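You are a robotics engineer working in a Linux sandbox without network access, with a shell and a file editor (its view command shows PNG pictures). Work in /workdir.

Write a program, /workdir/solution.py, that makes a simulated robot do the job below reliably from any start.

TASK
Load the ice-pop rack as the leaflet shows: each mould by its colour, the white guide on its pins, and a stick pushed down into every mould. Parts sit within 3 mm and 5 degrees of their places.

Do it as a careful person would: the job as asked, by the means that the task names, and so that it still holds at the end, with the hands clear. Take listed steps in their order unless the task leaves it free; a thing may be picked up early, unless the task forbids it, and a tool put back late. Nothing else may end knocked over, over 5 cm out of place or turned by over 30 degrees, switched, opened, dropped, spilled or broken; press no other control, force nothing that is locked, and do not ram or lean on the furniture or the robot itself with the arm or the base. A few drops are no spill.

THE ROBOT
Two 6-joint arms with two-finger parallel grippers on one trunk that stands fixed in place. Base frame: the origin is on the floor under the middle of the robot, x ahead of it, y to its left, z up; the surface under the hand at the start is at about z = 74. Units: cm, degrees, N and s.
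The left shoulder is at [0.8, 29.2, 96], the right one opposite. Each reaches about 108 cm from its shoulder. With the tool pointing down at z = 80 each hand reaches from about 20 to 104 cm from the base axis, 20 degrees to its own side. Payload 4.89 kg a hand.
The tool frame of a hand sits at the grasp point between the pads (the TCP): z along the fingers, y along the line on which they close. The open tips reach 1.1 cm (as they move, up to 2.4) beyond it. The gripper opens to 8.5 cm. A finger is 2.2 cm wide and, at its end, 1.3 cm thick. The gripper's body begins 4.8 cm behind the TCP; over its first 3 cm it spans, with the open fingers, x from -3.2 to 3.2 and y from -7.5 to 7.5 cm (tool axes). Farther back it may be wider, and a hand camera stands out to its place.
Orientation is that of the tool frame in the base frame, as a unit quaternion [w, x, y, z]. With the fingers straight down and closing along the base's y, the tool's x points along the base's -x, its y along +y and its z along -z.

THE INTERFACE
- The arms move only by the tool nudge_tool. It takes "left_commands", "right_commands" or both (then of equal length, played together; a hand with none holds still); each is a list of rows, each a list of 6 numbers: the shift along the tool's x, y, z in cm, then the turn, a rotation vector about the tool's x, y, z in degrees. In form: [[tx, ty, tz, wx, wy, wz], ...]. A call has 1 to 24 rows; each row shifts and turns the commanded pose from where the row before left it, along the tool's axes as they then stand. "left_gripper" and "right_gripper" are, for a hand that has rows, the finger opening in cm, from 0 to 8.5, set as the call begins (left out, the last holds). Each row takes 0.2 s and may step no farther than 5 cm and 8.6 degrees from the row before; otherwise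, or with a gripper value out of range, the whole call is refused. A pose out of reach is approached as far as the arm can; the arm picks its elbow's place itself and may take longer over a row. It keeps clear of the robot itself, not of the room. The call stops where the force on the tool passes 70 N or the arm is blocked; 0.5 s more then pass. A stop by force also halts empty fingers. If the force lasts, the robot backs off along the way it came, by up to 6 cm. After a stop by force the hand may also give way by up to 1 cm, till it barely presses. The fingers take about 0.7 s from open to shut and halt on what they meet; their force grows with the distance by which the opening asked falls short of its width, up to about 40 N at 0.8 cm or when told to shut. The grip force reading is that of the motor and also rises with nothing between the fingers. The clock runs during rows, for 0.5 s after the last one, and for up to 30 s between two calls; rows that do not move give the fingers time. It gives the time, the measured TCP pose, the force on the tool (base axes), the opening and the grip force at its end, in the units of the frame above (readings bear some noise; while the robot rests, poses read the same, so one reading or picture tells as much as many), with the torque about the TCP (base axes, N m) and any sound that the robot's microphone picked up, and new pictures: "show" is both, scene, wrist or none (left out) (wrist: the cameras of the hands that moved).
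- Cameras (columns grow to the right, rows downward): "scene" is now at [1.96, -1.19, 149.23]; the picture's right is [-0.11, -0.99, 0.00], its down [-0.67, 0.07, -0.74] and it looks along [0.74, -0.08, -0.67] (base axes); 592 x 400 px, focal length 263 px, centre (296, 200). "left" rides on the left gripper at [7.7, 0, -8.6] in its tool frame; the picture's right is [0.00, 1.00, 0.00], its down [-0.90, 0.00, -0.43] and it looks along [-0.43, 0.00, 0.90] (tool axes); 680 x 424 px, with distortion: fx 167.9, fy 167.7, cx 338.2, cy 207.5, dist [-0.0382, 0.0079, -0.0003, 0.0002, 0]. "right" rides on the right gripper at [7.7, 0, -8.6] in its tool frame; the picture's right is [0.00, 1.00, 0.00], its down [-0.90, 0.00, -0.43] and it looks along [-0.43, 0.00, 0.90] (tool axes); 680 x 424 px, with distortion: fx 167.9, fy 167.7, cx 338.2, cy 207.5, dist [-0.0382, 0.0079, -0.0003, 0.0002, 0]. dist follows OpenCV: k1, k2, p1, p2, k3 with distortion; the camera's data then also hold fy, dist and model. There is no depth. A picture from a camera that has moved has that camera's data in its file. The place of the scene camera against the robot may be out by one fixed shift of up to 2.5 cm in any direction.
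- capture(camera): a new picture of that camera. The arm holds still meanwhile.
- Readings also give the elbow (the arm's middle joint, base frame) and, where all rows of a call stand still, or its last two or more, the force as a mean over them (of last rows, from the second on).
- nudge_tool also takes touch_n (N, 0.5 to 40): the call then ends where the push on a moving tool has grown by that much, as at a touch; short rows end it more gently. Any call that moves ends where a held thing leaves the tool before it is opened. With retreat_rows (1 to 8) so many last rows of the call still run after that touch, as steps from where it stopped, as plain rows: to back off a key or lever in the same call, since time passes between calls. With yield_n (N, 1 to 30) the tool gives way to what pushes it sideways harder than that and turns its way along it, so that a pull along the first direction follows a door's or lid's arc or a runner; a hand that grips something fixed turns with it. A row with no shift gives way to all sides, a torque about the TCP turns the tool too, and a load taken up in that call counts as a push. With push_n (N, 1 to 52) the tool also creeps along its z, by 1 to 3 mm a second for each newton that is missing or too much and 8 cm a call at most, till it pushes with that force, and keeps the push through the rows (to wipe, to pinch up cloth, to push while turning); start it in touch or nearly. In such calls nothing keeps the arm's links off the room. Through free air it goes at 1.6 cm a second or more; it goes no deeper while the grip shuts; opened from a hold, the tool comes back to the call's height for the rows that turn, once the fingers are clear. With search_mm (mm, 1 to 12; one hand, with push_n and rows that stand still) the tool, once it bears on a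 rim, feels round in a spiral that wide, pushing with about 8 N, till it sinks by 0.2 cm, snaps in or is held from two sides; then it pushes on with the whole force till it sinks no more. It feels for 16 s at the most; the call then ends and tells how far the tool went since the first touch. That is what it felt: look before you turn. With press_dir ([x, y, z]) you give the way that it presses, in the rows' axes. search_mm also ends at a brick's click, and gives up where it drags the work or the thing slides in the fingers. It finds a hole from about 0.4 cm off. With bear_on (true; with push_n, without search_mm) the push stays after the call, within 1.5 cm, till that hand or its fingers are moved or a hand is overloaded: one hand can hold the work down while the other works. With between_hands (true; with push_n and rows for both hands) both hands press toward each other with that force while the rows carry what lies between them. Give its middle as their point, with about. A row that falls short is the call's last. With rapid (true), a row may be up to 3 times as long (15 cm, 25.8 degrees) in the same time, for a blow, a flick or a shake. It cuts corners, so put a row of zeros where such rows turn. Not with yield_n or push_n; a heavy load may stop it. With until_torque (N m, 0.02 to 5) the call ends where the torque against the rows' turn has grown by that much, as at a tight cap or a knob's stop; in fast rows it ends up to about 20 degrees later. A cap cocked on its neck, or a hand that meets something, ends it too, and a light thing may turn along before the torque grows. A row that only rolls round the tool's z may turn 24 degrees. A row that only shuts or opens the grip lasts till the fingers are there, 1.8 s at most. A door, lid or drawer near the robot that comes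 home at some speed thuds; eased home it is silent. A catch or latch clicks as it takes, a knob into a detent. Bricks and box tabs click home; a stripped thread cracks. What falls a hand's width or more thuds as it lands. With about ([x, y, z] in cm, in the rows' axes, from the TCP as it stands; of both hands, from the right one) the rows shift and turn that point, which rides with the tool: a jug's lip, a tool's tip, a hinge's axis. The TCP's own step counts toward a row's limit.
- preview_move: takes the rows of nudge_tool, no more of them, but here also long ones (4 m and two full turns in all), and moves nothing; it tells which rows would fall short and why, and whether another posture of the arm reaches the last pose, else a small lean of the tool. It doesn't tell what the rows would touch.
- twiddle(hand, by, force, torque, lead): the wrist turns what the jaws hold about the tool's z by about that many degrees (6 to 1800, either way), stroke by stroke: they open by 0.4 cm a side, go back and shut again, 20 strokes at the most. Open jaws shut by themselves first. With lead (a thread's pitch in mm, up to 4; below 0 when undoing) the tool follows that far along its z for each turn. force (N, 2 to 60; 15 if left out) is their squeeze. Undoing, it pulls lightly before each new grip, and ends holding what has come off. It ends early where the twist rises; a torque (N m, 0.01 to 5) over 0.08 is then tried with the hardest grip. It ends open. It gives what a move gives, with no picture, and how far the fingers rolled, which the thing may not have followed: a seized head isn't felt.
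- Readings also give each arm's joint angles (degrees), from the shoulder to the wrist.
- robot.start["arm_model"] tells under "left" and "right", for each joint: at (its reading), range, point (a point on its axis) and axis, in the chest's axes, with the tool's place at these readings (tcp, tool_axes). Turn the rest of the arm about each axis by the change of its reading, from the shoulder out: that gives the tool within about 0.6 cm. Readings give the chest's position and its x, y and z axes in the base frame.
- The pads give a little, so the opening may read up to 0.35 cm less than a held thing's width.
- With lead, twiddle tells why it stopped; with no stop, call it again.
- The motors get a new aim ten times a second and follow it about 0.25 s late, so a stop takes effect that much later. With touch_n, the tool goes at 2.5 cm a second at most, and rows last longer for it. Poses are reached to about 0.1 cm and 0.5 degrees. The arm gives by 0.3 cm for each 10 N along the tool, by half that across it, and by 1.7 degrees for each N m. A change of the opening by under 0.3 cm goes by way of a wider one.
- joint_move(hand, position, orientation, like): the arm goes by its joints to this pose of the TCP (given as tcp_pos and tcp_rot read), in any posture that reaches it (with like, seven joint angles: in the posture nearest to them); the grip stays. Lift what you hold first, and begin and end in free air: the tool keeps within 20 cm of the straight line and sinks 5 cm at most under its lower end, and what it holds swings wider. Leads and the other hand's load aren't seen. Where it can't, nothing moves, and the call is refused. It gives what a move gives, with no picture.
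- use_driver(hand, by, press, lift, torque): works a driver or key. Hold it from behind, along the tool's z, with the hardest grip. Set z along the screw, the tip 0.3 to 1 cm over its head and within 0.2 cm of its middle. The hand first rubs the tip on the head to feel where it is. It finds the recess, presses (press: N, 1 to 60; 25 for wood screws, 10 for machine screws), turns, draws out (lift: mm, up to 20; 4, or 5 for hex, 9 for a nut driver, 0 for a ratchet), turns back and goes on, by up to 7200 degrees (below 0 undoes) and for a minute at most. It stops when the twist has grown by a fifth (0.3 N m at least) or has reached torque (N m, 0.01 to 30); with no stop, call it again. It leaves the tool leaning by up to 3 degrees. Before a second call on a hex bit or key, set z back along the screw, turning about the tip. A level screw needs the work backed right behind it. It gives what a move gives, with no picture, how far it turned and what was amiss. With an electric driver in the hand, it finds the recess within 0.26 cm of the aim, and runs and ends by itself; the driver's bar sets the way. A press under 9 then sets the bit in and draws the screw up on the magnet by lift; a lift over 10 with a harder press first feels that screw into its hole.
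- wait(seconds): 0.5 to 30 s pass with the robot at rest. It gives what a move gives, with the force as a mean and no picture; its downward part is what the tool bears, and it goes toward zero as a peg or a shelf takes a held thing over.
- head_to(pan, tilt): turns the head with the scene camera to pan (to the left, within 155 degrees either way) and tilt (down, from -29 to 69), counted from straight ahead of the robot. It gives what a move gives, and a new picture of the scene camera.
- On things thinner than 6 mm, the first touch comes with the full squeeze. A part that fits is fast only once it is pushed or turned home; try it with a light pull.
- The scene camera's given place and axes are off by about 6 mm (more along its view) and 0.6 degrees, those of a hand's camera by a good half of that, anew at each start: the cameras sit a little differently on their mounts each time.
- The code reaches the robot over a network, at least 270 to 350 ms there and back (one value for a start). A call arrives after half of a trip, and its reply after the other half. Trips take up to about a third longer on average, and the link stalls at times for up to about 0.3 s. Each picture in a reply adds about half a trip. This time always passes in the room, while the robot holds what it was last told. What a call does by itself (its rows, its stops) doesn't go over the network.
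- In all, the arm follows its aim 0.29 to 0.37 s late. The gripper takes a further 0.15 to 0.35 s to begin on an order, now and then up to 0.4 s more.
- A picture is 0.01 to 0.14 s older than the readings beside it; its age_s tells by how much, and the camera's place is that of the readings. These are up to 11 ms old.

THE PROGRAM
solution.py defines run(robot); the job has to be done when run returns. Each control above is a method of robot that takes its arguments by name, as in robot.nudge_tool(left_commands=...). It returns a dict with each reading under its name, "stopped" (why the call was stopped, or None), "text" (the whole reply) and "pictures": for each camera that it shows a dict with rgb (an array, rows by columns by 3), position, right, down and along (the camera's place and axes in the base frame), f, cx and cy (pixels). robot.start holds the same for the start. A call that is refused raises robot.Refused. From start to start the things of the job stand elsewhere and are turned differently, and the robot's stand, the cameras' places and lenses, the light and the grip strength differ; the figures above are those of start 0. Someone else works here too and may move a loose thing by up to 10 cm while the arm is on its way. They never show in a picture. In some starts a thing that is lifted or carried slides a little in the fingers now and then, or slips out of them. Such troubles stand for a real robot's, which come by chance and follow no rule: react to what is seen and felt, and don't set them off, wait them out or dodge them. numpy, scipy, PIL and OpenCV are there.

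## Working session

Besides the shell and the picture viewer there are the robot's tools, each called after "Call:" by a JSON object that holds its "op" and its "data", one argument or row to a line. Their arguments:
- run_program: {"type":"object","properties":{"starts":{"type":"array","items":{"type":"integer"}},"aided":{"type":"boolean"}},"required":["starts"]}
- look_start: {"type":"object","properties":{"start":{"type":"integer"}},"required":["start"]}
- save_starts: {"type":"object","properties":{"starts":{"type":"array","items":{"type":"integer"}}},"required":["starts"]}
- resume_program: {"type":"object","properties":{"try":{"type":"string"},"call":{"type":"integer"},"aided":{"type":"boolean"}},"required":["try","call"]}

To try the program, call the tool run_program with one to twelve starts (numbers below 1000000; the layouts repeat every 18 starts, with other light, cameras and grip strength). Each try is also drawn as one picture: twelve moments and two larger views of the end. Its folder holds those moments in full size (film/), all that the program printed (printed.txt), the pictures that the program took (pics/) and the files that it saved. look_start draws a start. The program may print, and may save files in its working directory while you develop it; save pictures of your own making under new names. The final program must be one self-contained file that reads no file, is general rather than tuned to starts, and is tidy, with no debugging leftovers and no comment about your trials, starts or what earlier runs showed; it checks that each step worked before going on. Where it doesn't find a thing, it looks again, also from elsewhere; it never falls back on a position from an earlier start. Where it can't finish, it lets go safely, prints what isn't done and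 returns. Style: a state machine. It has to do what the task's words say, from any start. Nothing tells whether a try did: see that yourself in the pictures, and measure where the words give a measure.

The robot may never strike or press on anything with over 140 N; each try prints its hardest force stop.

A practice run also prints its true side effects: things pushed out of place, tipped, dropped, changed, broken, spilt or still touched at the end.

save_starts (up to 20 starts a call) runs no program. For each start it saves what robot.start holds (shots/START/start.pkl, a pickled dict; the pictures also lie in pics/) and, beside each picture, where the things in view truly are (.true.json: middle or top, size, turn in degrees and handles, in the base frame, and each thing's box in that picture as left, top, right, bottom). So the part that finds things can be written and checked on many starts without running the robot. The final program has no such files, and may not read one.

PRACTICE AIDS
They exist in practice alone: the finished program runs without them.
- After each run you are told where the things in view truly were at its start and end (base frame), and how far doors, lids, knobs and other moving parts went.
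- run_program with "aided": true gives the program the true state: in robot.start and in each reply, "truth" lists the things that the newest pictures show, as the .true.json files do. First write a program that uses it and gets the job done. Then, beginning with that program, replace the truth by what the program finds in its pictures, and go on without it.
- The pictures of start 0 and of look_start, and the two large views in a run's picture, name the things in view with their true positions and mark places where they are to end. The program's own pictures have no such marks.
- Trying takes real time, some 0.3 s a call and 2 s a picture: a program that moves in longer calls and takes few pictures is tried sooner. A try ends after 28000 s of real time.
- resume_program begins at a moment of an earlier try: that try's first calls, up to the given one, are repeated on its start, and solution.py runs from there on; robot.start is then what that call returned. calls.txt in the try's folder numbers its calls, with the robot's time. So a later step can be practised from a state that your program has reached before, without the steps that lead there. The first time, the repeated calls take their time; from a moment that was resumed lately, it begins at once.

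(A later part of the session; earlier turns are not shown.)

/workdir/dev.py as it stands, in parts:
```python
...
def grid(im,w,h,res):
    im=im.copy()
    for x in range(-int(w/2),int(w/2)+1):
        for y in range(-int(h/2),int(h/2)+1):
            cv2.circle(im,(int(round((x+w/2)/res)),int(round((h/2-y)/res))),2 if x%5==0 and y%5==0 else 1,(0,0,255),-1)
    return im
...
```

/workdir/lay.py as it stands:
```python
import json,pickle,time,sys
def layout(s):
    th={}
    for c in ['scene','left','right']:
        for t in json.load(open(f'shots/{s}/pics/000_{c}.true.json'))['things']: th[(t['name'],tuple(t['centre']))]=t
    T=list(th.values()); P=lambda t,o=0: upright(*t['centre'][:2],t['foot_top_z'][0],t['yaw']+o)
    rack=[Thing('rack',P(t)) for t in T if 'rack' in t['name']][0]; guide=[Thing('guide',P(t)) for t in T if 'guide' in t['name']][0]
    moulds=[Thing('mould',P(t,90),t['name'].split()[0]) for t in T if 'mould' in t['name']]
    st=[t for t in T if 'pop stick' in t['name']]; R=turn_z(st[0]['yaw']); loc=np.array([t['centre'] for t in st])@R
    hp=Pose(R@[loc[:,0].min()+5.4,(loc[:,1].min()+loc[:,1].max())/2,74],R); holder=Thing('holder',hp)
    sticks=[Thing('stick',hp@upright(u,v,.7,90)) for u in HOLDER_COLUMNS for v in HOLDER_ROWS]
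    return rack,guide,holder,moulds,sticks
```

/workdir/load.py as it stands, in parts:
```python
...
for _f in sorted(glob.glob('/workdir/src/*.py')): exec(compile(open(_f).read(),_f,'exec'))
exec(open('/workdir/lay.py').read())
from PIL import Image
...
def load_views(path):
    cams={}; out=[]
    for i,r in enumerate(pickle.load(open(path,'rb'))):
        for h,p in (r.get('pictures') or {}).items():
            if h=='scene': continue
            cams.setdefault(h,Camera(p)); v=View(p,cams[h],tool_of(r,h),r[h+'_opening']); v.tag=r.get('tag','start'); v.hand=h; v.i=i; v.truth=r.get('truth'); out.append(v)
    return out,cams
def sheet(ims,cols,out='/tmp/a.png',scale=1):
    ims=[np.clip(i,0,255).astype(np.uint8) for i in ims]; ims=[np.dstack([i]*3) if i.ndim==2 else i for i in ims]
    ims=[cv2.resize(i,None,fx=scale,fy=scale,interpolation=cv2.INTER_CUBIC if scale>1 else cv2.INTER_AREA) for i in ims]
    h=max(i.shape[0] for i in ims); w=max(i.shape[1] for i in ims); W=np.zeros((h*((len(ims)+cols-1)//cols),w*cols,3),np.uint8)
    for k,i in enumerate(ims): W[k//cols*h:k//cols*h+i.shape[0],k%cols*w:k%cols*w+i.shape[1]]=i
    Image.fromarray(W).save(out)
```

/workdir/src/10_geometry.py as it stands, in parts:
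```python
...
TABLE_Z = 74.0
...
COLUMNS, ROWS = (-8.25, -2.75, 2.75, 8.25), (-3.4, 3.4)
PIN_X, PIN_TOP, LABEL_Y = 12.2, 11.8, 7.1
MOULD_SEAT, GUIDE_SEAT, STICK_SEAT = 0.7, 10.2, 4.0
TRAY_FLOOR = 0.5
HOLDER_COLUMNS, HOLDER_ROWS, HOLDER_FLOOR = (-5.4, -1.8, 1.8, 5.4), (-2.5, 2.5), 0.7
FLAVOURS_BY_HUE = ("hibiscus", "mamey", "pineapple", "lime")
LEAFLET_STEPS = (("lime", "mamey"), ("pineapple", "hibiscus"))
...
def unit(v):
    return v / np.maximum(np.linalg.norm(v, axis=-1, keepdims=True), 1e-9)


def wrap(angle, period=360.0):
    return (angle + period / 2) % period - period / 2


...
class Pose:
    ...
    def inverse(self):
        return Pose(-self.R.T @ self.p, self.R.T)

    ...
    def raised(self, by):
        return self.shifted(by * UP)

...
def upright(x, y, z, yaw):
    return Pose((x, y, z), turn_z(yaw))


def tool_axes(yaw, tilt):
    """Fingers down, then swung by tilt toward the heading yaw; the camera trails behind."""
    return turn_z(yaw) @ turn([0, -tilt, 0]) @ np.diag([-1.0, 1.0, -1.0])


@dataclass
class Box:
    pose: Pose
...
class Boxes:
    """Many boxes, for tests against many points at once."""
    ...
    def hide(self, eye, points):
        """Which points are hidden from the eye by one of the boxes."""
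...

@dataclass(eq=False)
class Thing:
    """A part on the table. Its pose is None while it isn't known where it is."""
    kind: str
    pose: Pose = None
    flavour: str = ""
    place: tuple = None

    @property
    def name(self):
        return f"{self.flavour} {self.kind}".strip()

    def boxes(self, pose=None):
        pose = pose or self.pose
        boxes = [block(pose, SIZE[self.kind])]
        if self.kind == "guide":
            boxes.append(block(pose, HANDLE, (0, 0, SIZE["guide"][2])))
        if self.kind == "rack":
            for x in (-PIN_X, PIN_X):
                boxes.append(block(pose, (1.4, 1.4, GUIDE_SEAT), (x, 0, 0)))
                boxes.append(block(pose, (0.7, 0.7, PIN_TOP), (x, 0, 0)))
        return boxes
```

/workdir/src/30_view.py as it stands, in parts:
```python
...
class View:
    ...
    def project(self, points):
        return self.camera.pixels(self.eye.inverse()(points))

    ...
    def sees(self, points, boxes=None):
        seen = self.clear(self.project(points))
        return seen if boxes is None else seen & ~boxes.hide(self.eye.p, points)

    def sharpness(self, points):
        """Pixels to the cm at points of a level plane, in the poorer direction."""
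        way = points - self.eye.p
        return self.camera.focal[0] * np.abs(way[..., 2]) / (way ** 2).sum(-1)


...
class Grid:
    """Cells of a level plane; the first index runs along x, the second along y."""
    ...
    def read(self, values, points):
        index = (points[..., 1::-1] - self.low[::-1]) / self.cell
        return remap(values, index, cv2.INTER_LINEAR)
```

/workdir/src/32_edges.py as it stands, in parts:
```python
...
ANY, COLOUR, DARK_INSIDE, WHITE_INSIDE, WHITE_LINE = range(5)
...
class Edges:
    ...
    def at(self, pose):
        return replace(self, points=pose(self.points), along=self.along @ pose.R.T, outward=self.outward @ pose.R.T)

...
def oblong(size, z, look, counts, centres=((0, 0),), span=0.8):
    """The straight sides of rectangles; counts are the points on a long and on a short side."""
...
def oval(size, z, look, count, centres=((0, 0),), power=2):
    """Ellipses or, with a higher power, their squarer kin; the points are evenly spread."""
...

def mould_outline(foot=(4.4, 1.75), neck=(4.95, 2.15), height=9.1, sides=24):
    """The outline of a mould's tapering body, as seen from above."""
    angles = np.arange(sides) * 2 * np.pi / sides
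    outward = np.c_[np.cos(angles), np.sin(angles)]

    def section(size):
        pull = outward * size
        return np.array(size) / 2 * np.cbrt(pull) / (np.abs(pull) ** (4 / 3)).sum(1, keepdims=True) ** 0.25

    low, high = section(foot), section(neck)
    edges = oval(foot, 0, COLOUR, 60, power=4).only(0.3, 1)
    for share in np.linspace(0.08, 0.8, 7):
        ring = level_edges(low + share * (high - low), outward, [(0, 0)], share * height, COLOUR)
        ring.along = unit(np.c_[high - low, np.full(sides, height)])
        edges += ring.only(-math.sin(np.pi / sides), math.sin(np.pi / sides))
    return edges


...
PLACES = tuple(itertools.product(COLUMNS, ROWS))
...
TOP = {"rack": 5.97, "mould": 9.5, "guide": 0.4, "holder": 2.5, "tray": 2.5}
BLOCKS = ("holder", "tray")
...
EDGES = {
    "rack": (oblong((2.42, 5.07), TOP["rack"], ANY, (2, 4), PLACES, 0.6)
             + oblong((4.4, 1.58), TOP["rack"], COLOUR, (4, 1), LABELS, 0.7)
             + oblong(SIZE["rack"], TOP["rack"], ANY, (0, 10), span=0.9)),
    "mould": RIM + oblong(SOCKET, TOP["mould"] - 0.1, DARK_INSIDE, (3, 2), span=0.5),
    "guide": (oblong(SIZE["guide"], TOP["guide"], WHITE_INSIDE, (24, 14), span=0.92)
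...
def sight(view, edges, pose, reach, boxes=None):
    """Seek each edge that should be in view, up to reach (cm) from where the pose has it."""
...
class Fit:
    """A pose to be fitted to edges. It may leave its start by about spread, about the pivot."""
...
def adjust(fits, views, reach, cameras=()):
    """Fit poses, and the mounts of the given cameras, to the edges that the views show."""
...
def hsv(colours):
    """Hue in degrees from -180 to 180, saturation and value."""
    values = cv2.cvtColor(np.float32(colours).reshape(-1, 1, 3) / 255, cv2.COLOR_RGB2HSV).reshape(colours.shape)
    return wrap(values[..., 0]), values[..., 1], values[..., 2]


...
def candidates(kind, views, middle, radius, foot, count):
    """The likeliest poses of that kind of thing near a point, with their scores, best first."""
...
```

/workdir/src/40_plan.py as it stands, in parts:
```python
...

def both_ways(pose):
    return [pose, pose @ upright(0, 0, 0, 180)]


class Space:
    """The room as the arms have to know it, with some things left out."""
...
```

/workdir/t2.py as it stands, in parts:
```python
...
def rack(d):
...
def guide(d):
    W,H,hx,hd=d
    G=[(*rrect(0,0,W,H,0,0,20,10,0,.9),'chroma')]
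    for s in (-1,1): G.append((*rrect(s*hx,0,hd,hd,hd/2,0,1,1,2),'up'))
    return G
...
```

```bash
cd /workdir && python3 - <<'E'
s=open('/workdir/src/10_geometry.py').read()
a=s.index('@dataclass(eq=False)\nclass Thing'); b=s.index('    def boxes(self, pose=None)')
s=s[:a]+'''@dataclass(eq=False)
class Thing:
    """A part: local is its pose in its carrier, or in the room; None while that isn't known."""
    kind: str
    local: Pose = None
    carrier: "Thing" = None
    flavour: str = ""

    @property
    def name(self):
        return f"{self.flavour} {self.kind}".strip()

    @property
    def pose(self):
        return self.carrier.pose @ self.local if self.carrier else self.local

    @property
    def root(self):
        return self.carrier.root if self.carrier else self

    def put(self, pose, carrier=None):
        self.local, self.carrier = carrier.pose.inverse() @ pose if carrier else pose, carrier

'''+s[b:]
open('/workdir/src/10_geometry.py','w').write(s)

s=open('/workdir/src/32_edges.py').read()
s=s.replace('foot=(4.4, 1.75), neck=(4.95, 2.15)','foot=(4.35, 1.85), neck=(5.0, 2.2)').replace('oval(foot, 0, COLOUR, 60, power=4)','oval((4.15, 1.7), 0, COLOUR, 60, power=4)')
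s=s.replace('''@dataclass
class Sighting''','''HELD_EDGES = {"mould": EDGES["mould"] + mould_outline(), "guide": EDGES["guide"]}


@dataclass
class Sighting''').replace('}\n\n\nHELD_EDGES','}\nHELD_EDGES')
open('/workdir/src/32_edges.py','w').write(s)
s=open('/workdir/lay.py').read()
s=s.replace("P(t,90),t['name'].split()[0])","P(t,90),None,t['name'].split()[0])")
open('/workdir/lay.py','w').write(s)
E
cat > src/34_table.py <<'E'

# ----------------------------------------------------------------------------- the table

def wood_mask(colours, chosen):
    """Which of the chosen colours are the table's wood."""
    hue, saturation, value = hsv(colours)
    wood = (chosen & (hue > 26) & (hue < np.where(value > 0.97, 62, 50)) & (saturation > 0.25) & (saturation < 0.7)
            & (value > np.where(saturation > 0.42, 0.25, 0.5)))
    return wood & (saturation > 0.7 * np.median(saturation[wood])) if wood.any() else wood


class Table:
    """A map of the table's top: its edges, the wall at its right and the things of other jobs."""

    def __init__(self, views, things):
        self.grid = grid = Grid((36, -90), (130, 64), 0.5)
        points = grid.points(TABLE_Z)
        known = Boxes([Box(b.pose, b.half + 0.5) for thing in things for b in thing.boxes()])
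        pictured, seen, wood = np.zeros((3,) + points.shape[:2], int)
        for view in views:
            pixels = view.project(points)
            clear = view.clear(pixels) & (view.sharpness(points) > 1.0)
            pictured += clear
            clear[clear] = ~known.hide(view.eye.p, points[clear])
            seen += clear
            wood += wood_mask(view.colours(pixels), clear)
        bare = wood > seen / 3
        top = np.zeros(bare.shape, np.uint8)
        wide = np.argwhere(ndimage.binary_opening(bare, np.ones((7, 7))))
        cv2.fillConvexPoly(top, cv2.convexHull(np.int32(wide[:, ::-1])), 1)
        rows = top.sum(1) > top.sum(1).max() / 2
        self.wall = np.median(grid.ys[top[rows].argmax(1)]) - 1.2
        strange = ~bare & (top.cumsum(0) > 3) & (grid.ys > self.wall + 4) & ((seen > 0) | (pictured == 0))
        strange = ndimage.binary_opening(strange, np.ones((4, 4)))
        strange[-1] = True
        self._from_strangers = np.float32(ndimage.distance_transform_edt(~strange) * grid.cell)
        self._from_edges = np.float32(ndimage.distance_transform_edt(top) * grid.cell)

    def from_strangers(self, points):
        return self.grid.read(self._from_strangers, points)

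    def from_edges(self, points):
        return self.grid.read(self._from_edges, points)
E
cat > src/36_world.py <<'E'

# ----------------------------------------------------------------------------- the world

WORK_MIDDLE, WORK_RADIUS = (82.0, -10.0), (34.0, 56.0)
SURE = 0.6                # the share of a thing's edges that has to be found
LEAST_SOUGHT = 16         # a view with fewer edge points of a thing tells nothing of it


def mean_hue(views, points, boxes):
    """The hue at some points; washed-out pictures count for little."""
    total = np.zeros(3)
    for view in views:
        colours = view.colours(view.project(points))
        chroma = colours - colours.min(1, keepdims=True)
        weight = view.sees(points, boxes) * view.sharpness(points) * np.where(colours.max(1) < 250, 1, 0.05)
        total += (weight * hsv(colours)[1] ** 2) @ chroma
    return float(hsv(255 * unit(total)[None])[0][0])


class World:
    """Where the things are, kept up to date from pictures."""

    def __init__(self):
        self.rack, self.guide, self.holder, self.tray = (Thing(k) for k in ("rack", "guide", "holder", "tray"))
        self.moulds, self.sticks = [], []
        self.table = None
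        self.columns, self.hues = {}, {}

    def things(self, without=()):
        return [thing for thing in [self.rack, self.guide, self.holder, self.tray] + self.moulds + self.sticks
                if thing.root.local is not None and thing not in without]

    def boxes(self, without=(), extra=()):
        return Boxes([box for thing in self.things(without) for box in thing.boxes()] + list(extra))

    def fit_of(self, thing, pose, slack, extra=()):
        """A fit of a thing that stands on the table or in the tray."""
        edges, own = EDGES[thing.kind], [thing]
        if thing is self.guide.carrier:
            edges = EDGES["guide"].at(self.guide.local)
        if thing.pose is None or np.linalg.norm(pose.p - thing.pose.p) > 1:
            own = [other for other in self.things() if other.root is thing]
        rise = 0.3 if thing.kind == "mould" else 0
        return Fit(edges, pose, (slack, slack, rise, 0, 0, 10 * slack), self.boxes(own, extra))

    def find(self, thing, views, middle=WORK_MIDDLE, radius=WORK_RADIUS, extra=()):
        """Look for a thing round a point; True where it was found."""
        others = [other.pose.p for other in self.things([thing]) if other.kind == thing.kind]
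        foot = TABLE_Z + (TRAY_FLOOR / 2 if thing.kind == "mould" else 0)
        best = None
        for _, pose in candidates(thing.kind, views, middle, radius, foot, 4 + len(others)):
            if any(np.linalg.norm(pose.p - p) < 2 for p in others):
                continue
            fit = self.fit_of(thing, pose, 2.0, extra)
            adjust([fit], views, 2.0 if thing.kind in BLOCKS else 0.8)
            if fit.sought >= LEAST_SOUGHT and self._has_flavour(thing, fit.pose, views):
                best = max(best or fit, fit, key=lambda f: f.support)
                if best.support > 0.75:
                    break
        if best is None or best.support < (0.25 if thing is self.tray else 0.45):
            return False
        thing.put(best.pose if thing.pose is None else min(both_ways(best.pose), key=lambda p: abs(wrap(p.yaw - thing.pose.yaw))))
        return True

    def _has_flavour(self, thing, pose, views):
        if not thing.flavour:
            return True
        hue = self._hue_of(thing, pose, views)
        return min(self.hues, key=lambda flavour: abs(self.hues[flavour] - hue)) == thing.flavour

    def _hue_of(self, mould, pose, views):
        return mean_hue(views, pose(oval((3.6, 1.5), TOP["mould"], ANY, 16).points), self.boxes([mould]))

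    def find_missing(self, views):
        """Look all over for what hasn't been found yet; True where nothing is missing."""
        for thing in (self.rack, self.guide, self.holder):
            if thing.pose is None:
                self.find(thing, views)
        if len(self.moulds) < len(PLACES):
            for _, pose in candidates("mould", views, WORK_MIDDLE, WORK_RADIUS, TABLE_Z + TRAY_FLOOR / 2, 14):
                if len(self.moulds) < len(PLACES) and all(np.linalg.norm(pose.p - m.pose.p) > 2 for m in self.moulds):
                    self._take_mould(pose, views)
        if self.tray.pose is None:
            self.find(self.tray, views)
        if self.holder.pose is not None and not self.sticks:
            self.sticks = [Thing("stick", upright(x, y, HOLDER_FLOOR, 90), self.holder)
                           for x, y in itertools.product(HOLDER_COLUMNS, HOLDER_ROWS)]
        return len(self.moulds) == len(PLACES) and all(t.pose is not None for t in (self.rack, self.guide, self.holder))

    def _take_mould(self, pose, views):
        mould = Thing("mould")
        fits = [self.fit_of(mould, pose, 1.0) for _ in views]
        for fit, view in zip(fits, views):
            adjust([fit], [view], 0.7)
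        good = [fit for fit in fits if fit.sought >= LEAST_SOUGHT and fit.support > 0.7]
        if good:
            mould.put(max(good, key=lambda fit: fit.support * fit.sought).pose)
            self.moulds.append(mould)

    def calibrate(self, views, cameras):
        """Fit the cameras' mounts and all things together; forget what that doesn't bear out."""
        things = [thing for thing in self.things() if thing.carrier is None]
        fits = [self.fit_of(thing, thing.pose, 1.0) for thing in things]
        adjust(fits, views, 0.9, cameras)
        for thing, fit in zip(things, fits):
            thing.put(fit.pose if fit.support > 0.45 else None)
        self.moulds = [mould for mould in self.moulds if mould.pose is not None]

    def read_colours(self, views):
        """Tell the moulds' and the labels' flavours by the order of their hues."""
        hues = {mould: self._hue_of(mould, mould.pose, views) for mould in self.moulds}
        for rank, mould in enumerate(sorted(hues, key=hues.get)):
            mould.flavour = FLAVOURS_BY_HUE[rank // len(ROWS)]
        self.hues = {f: np.mean([hues[m] for m in hues if m.flavour == f]) for f in FLAVOURS_BY_HUE}
        labels = {x: self.rack.pose(oblong((3.6, 1.1), TOP["rack"], ANY, (6, 2), [(x, -LABEL_Y), (x, LABEL_Y)]).points)
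                  for x in COLUMNS}
        boxes = self.boxes([self.rack])
        self.columns = dict(zip(FLAVOURS_BY_HUE, sorted(COLUMNS, key=lambda x: mean_hue(views, labels[x], boxes))))

    def track(self, thing, view, extra=()):
        """Refit a thing, or what carries it; None where the view can't tell, else whether it is there."""
        thing = thing.root
        fit = self.fit_of(thing, thing.pose, 0.5, extra)
        adjust([fit], [view], 0.6)
        if fit.sought < LEAST_SOUGHT:
            return None
        if fit.support > SURE:
            thing.put(fit.pose)
        return fit.support > SURE

    # ---- the job

    def seats(self, thing):
        """The free places for a thing, the farthest first, and what carries it there."""
        if thing is self.guide:
            return [self.rack.pose.raised(GUIDE_SEAT)], self.rack
        height, kin = (MOULD_SEAT, self.moulds) if thing.kind == "mould" else (STICK_SEAT, self.sticks)
        seats = [self.rack.pose @ upright(x, y, height, 90) for x, y in PLACES
                 if thing.kind == "stick" or x == self.columns[thing.flavour]]
        taken = [other.pose.p for other in kin if other.carrier is self.rack]
        free = [seat for seat in seats if all(np.linalg.norm(seat.p - p) > 2 for p in taken)]
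        away = self.rack.pose.R[:, 1] * np.sign(self.rack.pose.R[0, 1])
        return sorted(free, key=lambda seat: (-round((seat.p - self.rack.pose.p) @ away), seat.p[1])), self.rack

    def steps_left(self):
        """The leaflet's steps, each with the things that aren't in the rack yet."""
        steps = [[m for m in self.moulds if m.flavour in step] for step in LEAFLET_STEPS] + [[self.guide], self.sticks]
        steps = [[thing for thing in step if thing.carrier is not self.rack] for step in steps]
        return [step for step in steps if step]
E
python3 - <<'E'
s=open('/workdir/src/10_geometry.py').read()
s=s.replace('''def tool_axes(''','''def both_ways(pose):
    return [pose, pose @ upright(0, 0, 0, 180)]


def tool_axes(''')
open('/workdir/src/10_geometry.py','w').write(s)
E
cat > t14.py <<'E'
exec(open('load.py').read())
for s in map(int,sys.argv[1:]):
    av,cams=load_views(glob.glob(f'runs/00[67]_start{s}/log.pkl')[0]); rack,guide,holder,moulds,sticks=layout(s)
    w=World(); t0=time.time(); ok=w.find_missing([v for v in av if v.tag=='over']); t1=time.time(); n=len(w.moulds)
    vs=[v for v in av if v.tag!='start']; w.calibrate(vs,list(cams.values())); ok2=w.find_missing(vs); w.read_colours(vs); w.table=Table(vs,w.things())
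    e=[(np.linalg.norm(m.pose.p-t.pose.p),m.flavour==t.flavour) for m in w.moulds for t in [min(moulds,key=lambda t:np.linalg.norm(m.pose.p-t.pose.p))]]
    print(s,ok,n,ok2,round(max(x[0] for x in e),2),all(x[1] for x in e),np.array(list(w.hues.values())),[round(w.rack.pose([c,0,0])[1]) for c in w.columns.values()],w.tray.pose is not None,round(t1-t0,1),round(time.time()-t1,1), w.table.from_strangers(np.array([m.pose.p for m in w.moulds])).round())
E
python3 t14.py 0 1 2 3 4 5 6 7 8
```

```text
0 True 8 True 0.36 True [-4.82 16.86 47.99 76.28] [-24, -13, -30, -19] True 8.1 6.1 [30. 25. 34. 25. 12.  9. 19.  8.]
1 True 8 True 0.48 True [-4.6  18.1  54.11 80.42] [-24, -13, -30, -19] True 10.4 5.9 [33. 27. 35. 14. 27. 28. 27. 22.]
2 True 8 True 0.1 True [-7.74 15.95 48.23 79.84] [-21, -10, -27, -16] True 10.7 6.5 [31. 26. 28. 36. 29. 28. 23. 14.]
3 False 8 True 0.42 True [-5.2  15.92 48.73 73.63] [-16, -5, -21, -10] True 9.7 9.8 [30. 27. 28. 37. 27. 27. 10. 22.]
4 True 8 True 0.14 True [-6.49 15.52 48.85 75.94] [-16, -5, -22, -11] True 11.0 5.7 [31. 25. 23. 31. 11. 10. 22. 10.]
5 False 8 True 0.19 True [-6.21 16.62 50.65 76.54] [-15, -4, -20, -9] True 10.5 17.6 [31. 16. 25. 23. 32. 22. 23. 15.]
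6 True 8 True 0.24 True [-3.53 16.18 49.18 72.75] [-20, -9, -26, -15] True 11.1 6.0 [33. 27. 26. 27. 33. 22. 14. 22.]
7 True 8 True 0.11 True [-2.7  16.24 44.88 72.17] [-15, -4, -21, -10] True 9.3 5.9 [28. 32. 27. 29. 20. 37. 16.  9.]
8 True 8 True 0.1 True [-8.79 15.86 49.94 80.05] [-24, -13, -29, -18] True 9.8 5.6 [30. 25. 35. 29. 26. 19. 12. 16.]
```

```bash
cd /workdir && python3 - <<'E'
s=open('/workdir/src/36_world.py').read()
a=s.index('    def fit_of'); b=s.index('    def _has_flavour')
s=s[:a]+'''    def fit_of(self, thing, pose, slack, extra=(), rise=0.0):
        """A fit of a thing that stands on the table or in the tray."""
        edges = EDGES["guide"].at(self.guide.local) if thing is self.guide.carrier else EDGES[thing.kind]
        moved = thing.pose is None or np.linalg.norm(pose.p - thing.pose.p) > 1
        own = [other for other in self.things() if other.root is thing] if moved else [thing]
        return Fit(edges, pose, (slack, slack, rise, 0, 0, 10 * slack), self.boxes(own, extra))

    def confirm(self, thing, pose, views, extra=()):
        """The pose refined and the share of its edges that the views show, each view by itself."""
        fits = [self.fit_of(thing, pose, 2.0, extra) for _ in views]
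        for fit, view in zip(fits, views):
            adjust([fit], [view], 2.0 if thing.kind in BLOCKS else 0.8)
        fits = [fit for fit in fits if fit.sought >= LEAST_SOUGHT]
        if not fits:
            return pose, 0.0
        best = max(fits, key=lambda fit: fit.support ** 2 * fit.sought)
        return best.pose, np.average([fit.support for fit in fits], weights=[fit.sought ** 2 for fit in fits])

    def find(self, thing, views, middle=WORK_MIDDLE, radius=WORK_RADIUS, extra=()):
        """Look for a thing round a point; True where it was found."""
        others = [other.pose.p for other in self.things([thing]) if other.kind == thing.kind]
        foot = TABLE_Z + (TRAY_FLOOR / 2 if thing.kind == "mould" else 0)
        for _, pose in candidates(thing.kind, views, middle, radius, foot, 4 + len(others)):
            if all(np.linalg.norm(pose.p - p) > 2 for p in others):
                pose, support = self.confirm(thing, pose, views, extra)
                if support > SURE and self._has_flavour(thing, pose, views):
                    thing.put(min(both_ways(pose), key=lambda way: abs(wrap(way.yaw - (thing.pose or pose).yaw))))
                    return True
        return False

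'''+s[b:]
a=s.index('        if len(self.moulds) < len(PLACES):'); b=s.index('        if self.holder.pose is not None and not')
s=s[:a]+'''        if len(self.moulds) < len(PLACES):
            for _, pose in candidates("mould", views, WORK_MIDDLE, WORK_RADIUS, TABLE_Z + TRAY_FLOOR / 2, 14):
                if len(self.moulds) < len(PLACES) and all(np.linalg.norm(pose.p - m.pose.p) > 2 for m in self.moulds):
                    pose, support = self.confirm(Thing("mould"), pose, views)
                    self.moulds += [Thing("mould", pose)] if support > SURE else []
        if self.tray.pose is None:
            self.find(self.tray, views)
'''+s[b:]
a=s.index('    def _take_mould'); b=s.index('    def calibrate')
s=s[:a]+s[b:]
s=s.replace('fits = [self.fit_of(thing, thing.pose, 1.0) for thing in things]','fits = [self.fit_of(t, t.pose, 1.0, rise=0.3 * (t.kind == "mould")) for t in things]')
open('/workdir/src/36_world.py','w').write(s)
s=open('/workdir/t14.py').read()
s=s.replace("w.table.from_strangers(np.array([m.pose.p for m in w.moulds])).round())","LOG); LOG.clear()")
s=s.replace("for s in map","LOG=[]\n_c=World.confirm\ndef cf(self,t,*a):\n    r=_c(self,t,*a); LOG.append(t.kind[0]+str(int(r[1]*100))); return r\nWorld.confirm=cf\nfor s in map")
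open('/workdir/t14.py','w').write(s)
E
python3 t14.py 0 1 2 3 4 5 6 7 8 | tr -d "',"
```

```text
0 True 8 True 0.15 True [-4.82 16.85 47.99 76.37] [-24 -13 -30 -19] True 8.7 6.0 [r97 g99 h82 m100 m96 m100 m95 m91 m96 m92 m90 t98]
1 True 8 True 0.37 True [-4.62 18.21 54.23 80.6 ] [-24 -13 -30 -19] True 8.3 5.2 [r83 g85 h60 m96 m99 m97 m97 m95 m97 m91 m80 t83]
2 True 8 True 0.11 True [-7.74 15.96 48.23 79.84] [-21 -10 -27 -16] True 6.9 5.4 [r73 g75 h67 m95 m94 m96 m93 m97 m94 m90 m92 t80]
3 False 8 False 0.41 True [-5.2  15.92 48.81 73.63] [-16 -5 -21 -10] True 8.5 10.2 [r82 g83 h53 h45 h52 h46 m96 m97 m84 m98 m82 m92 m99 m84 t68 h55 h41 h42 h43]
4 True 8 True 0.14 True [-6.5  15.52 48.84 75.94] [-16 -5 -22 -11] True 8.3 5.5 [r97 g100 h77 m97 m94 m97 m96 m82 m95 m96 m91 t96]
5 True 8 True 0.45 True [-6.22 16.67 50.7  76.55] [-15 -4 -20 -9] True 8.8 5.4 [r81 g74 h67 m85 m95 m69 m88 m93 m68 m96 m83 t62]
6 True 8 True 0.23 True [-3.53 16.19 49.19 72.75] [-20 -9 -26 -15] True 7.1 5.9 [r84 g96 h66 m92 m95 m90 m96 m100 m70 m91 m92 t91]
7 True 8 True 0.7 True [-2.32 16.23 44.88 72.18] [-15 -4 -21 -10] True 7.1 5.2 [r80 g86 h77 m86 m98 m95 m88 m96 m97 m93 m95 t80]
8 False 8 True 0.11 True [-8.8  15.85 49.96 80.08] [-24 -13 -29 -18] True 7.3 6.4 [r88 g92 h59 h52 h29 h47 m98 m88 m100 m97 m87 m98 m95 m96 t77 h64]
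```

```bash
cd /workdir && python3 - <<'E'
s=open('/workdir/src/36_world.py').read()
a=s.index('        moved = thing.pose is None'); b=s.index('    def confirm')
s=s[:a]+'''        riders = [other for other in [self.guide] + self.moulds + self.sticks if other.carrier is thing]
        extra = list(extra) + [box for rider in riders for box in rider.boxes(pose @ rider.local)]
        return Fit(edges, pose, (slack, slack, rise, 0, 0, 10 * slack), self.boxes([thing] + riders, extra))

'''+s[b:]
s=s.replace('''        fits = [self.fit_of(thing, pose, 2.0, extra) for _ in views]''','''        fits = [self.fit_of(thing, pose, 2.0, extra, rise=0.4) for _ in views]''')
s=s.replace('''        return best.pose, np.average(''','''        found = best.pose.raised(pose.p[2] - best.pose.p[2])
        return found, np.average(''')
a=s.index('        if self.holder.pose is not None and not'); b=s.index('        return len(self.moulds) == len')
s=s[:a]+s[b:]
s=s.replace('''        self.moulds, self.sticks = [], []
''','''        self.moulds = []
        self.sticks = [Thing("stick", upright(x, y, HOLDER_FLOOR, 90), self.holder)
                       for x, y in itertools.product(HOLDER_COLUMNS, HOLDER_ROWS)]
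''')
open('/workdir/src/36_world.py','w').write(s)
s=open('/workdir/t14.py').read()
s+='''
    for m in w.moulds:
        t=min(moulds,key=lambda t:np.linalg.norm(m.pose.p-t.pose.p))
        if np.linalg.norm(m.pose.p-t.pose.p)>.2: print('   ',m.flavour,m.pose.p,m.pose.p-t.pose.p,wrap(m.pose.yaw-t.pose.yaw,180))
'''
open('/workdir/t14.py','w').write(s)
E
python3 t14.py 1 3 5 6 7 8 | tr -d "',"
```

```text
1 True 8 True 0.35 True [-4.59 18.11 54.23 80.43] [-24 -13 -30 -19] True 6.9 5.1 [r94 g97 h75 m97 m99 m97 m98 m100 m100 m94 m80 t93]
    pineapple [84.3  13.33 74.17] [ 0.1   0.03 -0.33] -0.8462178948940675
3 True 8 True 0.41 True [-5.2  15.92 48.81 73.61] [-16 -5 -21 -10] True 7.1 5.3 [r97 g96 h63 m97 m98 m86 m98 m83 m93 m99 m86 t82]
    pineapple [89.33 23.37 74.12] [ 0.13  0.07 -0.38] -0.23695839152543385
5 True 8 True 0.45 True [-6.22 16.47 50.67 76.56] [-15 -4 -20 -9] True 6.9 5.6 [r98 g94 h83 m97 m96 m72 m93 m98 m70 m99 m84 t94]
    mamey [72.59 17.62 74.11] [-0.01  0.02 -0.39] 0.25467012432690694
    hibiscus [80.62 16.82 74.06] [ 0.12  0.02 -0.44] -0.17165544219233198
6 True 8 True 0.23 True [-3.53 16.19 49.19 72.75] [-20 -9 -26 -15] True 9.3 6.0 [r88 g99 h84 m98 m95 m96 m97 m100 m70 m92 m94 t97]
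    pineapple [79.24 18.33 74.28] [ 0.04  0.03 -0.22] 0.09715741149688029
7 True 8 True 0.11 True [-2.71 16.24 44.88 72.17] [-15 -4 -21 -10] True 8.4 5.8 [r98 g99 h91 m97 m97 m100 m99 m98 m100 m94 m97 t99]
8 True 8 True 0.1 True [-8.79 15.86 49.95 80.06] [-24 -13 -29 -18] True 11.1 7.8 [r96 g98 h77 m100 m97 m100 m98 m97 m100 m95 m96 t87]
```

```bash
cd /workdir && cat > t15.py <<'E'
exec(open('load.py').read())
s=3
av,cams=load_views(glob.glob(f'runs/00[67]_start{s}/log.pkl')[0]); rack,guide,holder,moulds,sticks=layout(s)
w=World(); w.find_missing([v for v in av if v.tag=='over']); vs=[v for v in av if v.tag!='start']
print([(m.pose.p[2].round(2),round(m.pose.lean,2)) for m in w.moulds])
w.calibrate(vs,list(cams.values()))
m=min(w.moulds,key=lambda m:np.linalg.norm(m.pose.p[:2]-[89.2,23.3])); print(m.pose.p)
for z in (74,74.25,74.5):
    f=w.fit_of(m,upright(89.2,23.3,z,0),1,rise=.3); adjust([f],vs,.9); print(z,f.pose.p,f.support,f.sought)
ims=[]
for v in vs:
    sg=sight(v,EDGES['mould'],m.pose,.5,f.boxes); c=v.project(m.pose([[0,0,9.5]]))[0].astype(int)
    if sg.sought<5: continue
    im=cv2.resize(np.pad(v.rgb,((30,30),(30,30),(0,0)))[c[1]:c[1]+60,c[0]:c[0]+60],None,fx=5,fy=5,interpolation=cv2.INTER_CUBIC)
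    for q in sg.pixels: cv2.circle(im,tuple(((q-c+30.5)*5).astype(int)),1,(0,0,255),-1)
    ims.append(im)
sheet(ims,4)
E
python3 t15.py
```

```text
[(np.float64(74.25), 0.0), (np.float64(74.25), 0.0), (np.float64(74.25), 0.0), (np.float64(74.25), 0.0), (np.float64(74.25), 0.0), (np.float64(74.25), 0.0), (np.float64(74.25), 0.0), (np.float64(74.25), 0.0)]
[89.33 23.37 74.12]
74 [89.21 23.3  74.47] 0.8765060240963856 332
74.25 [89.21 23.3  74.47] 0.8765060240963856 332
74.5 [89.21 23.3  74.47] 0.8795180722891566 332Traceback (most recent call last):
  File "/workdir/t15.py", line 14, in <module>
    im=cv2.resize(np.pad(v.rgb,((30,30),(30,30),(0,0)))[c[1]:c[1]+60,c[0]:c[0]+60],None,fx=5,fy=5,interpolation=cv2.INTER_CUBIC)
cv2.error: OpenCV(4.12.0) /io/opencv/modules/imgproc/src/resize.cpp:4208: error: (-215:Assertion failed) !ssize.empty() in function 'resize'
```

View /tmp/a.png

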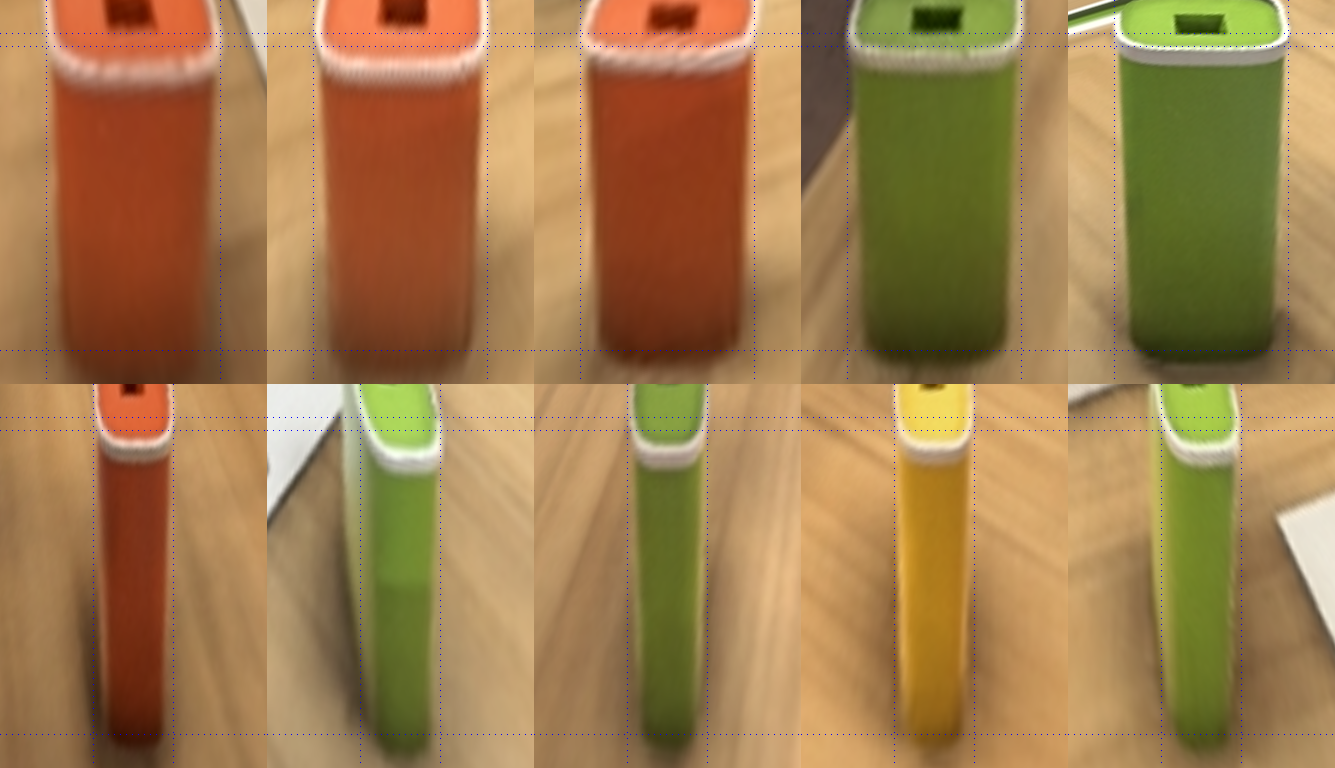

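```bash
cd /workdir && python3 - <<'E'
s=open('/workdir/src/36_world.py').read()
s=s.replace('''        fits = [self.fit_of(t, t.pose, 1.0, rise=0.3 * (t.kind == "mould")) for t in things]
        adjust(fits, views, 0.9, cameras)
        for thing, fit in zip(things, fits):
            thing.put(fit.pose if fit.support > 0.45 else None)
''','''        for reach in (1.0, 0.7):
            fits = [self.fit_of(t, t.pose, 1.0, rise=0.3 * (t.kind == "mould")) for t in things]
            adjust(fits, views, reach, cameras)
            for thing, fit in zip(things, fits):
                thing.put(fit.pose)
        for thing, fit in zip(things, fits):
            thing.put(fit.pose if fit.support > 0.45 else None)
''')
open('/workdir/src/36_world.py','w').write(s)
E
python3 t14.py 1 3 5 6 | tr -d "',"
```

```text
1 True 8 True 0.14 True [-4.6  18.12 53.81 80.42] [-24 -13 -30 -19] True 11.8 13.7 [r94 g97 h75 m97 m99 m97 m98 m100 m100 m94 m80 t93]
3 True 8 True 0.13 True [-5.19 15.92 48.04 73.62] [-16 -5 -21 -10] True 10.0 13.0 [r97 g96 h63 m97 m98 m86 m98 m83 m93 m99 m86 t82]
5 True 8 True 0.16 True [-6.19 16.59 50.63 76.56] [-15 -4 -20 -9] True 12.4 14.1 [r98 g94 h83 m97 m96 m72 m93 m98 m70 m99 m84 t94]
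6 True 8 True 0.14 True [-3.5  16.19 48.09 72.75] [-20 -9 -26 -15] True 11.0 13.6 [r88 g99 h84 m98 m95 m96 m97 m100 m70 m92 m94 t97]
```

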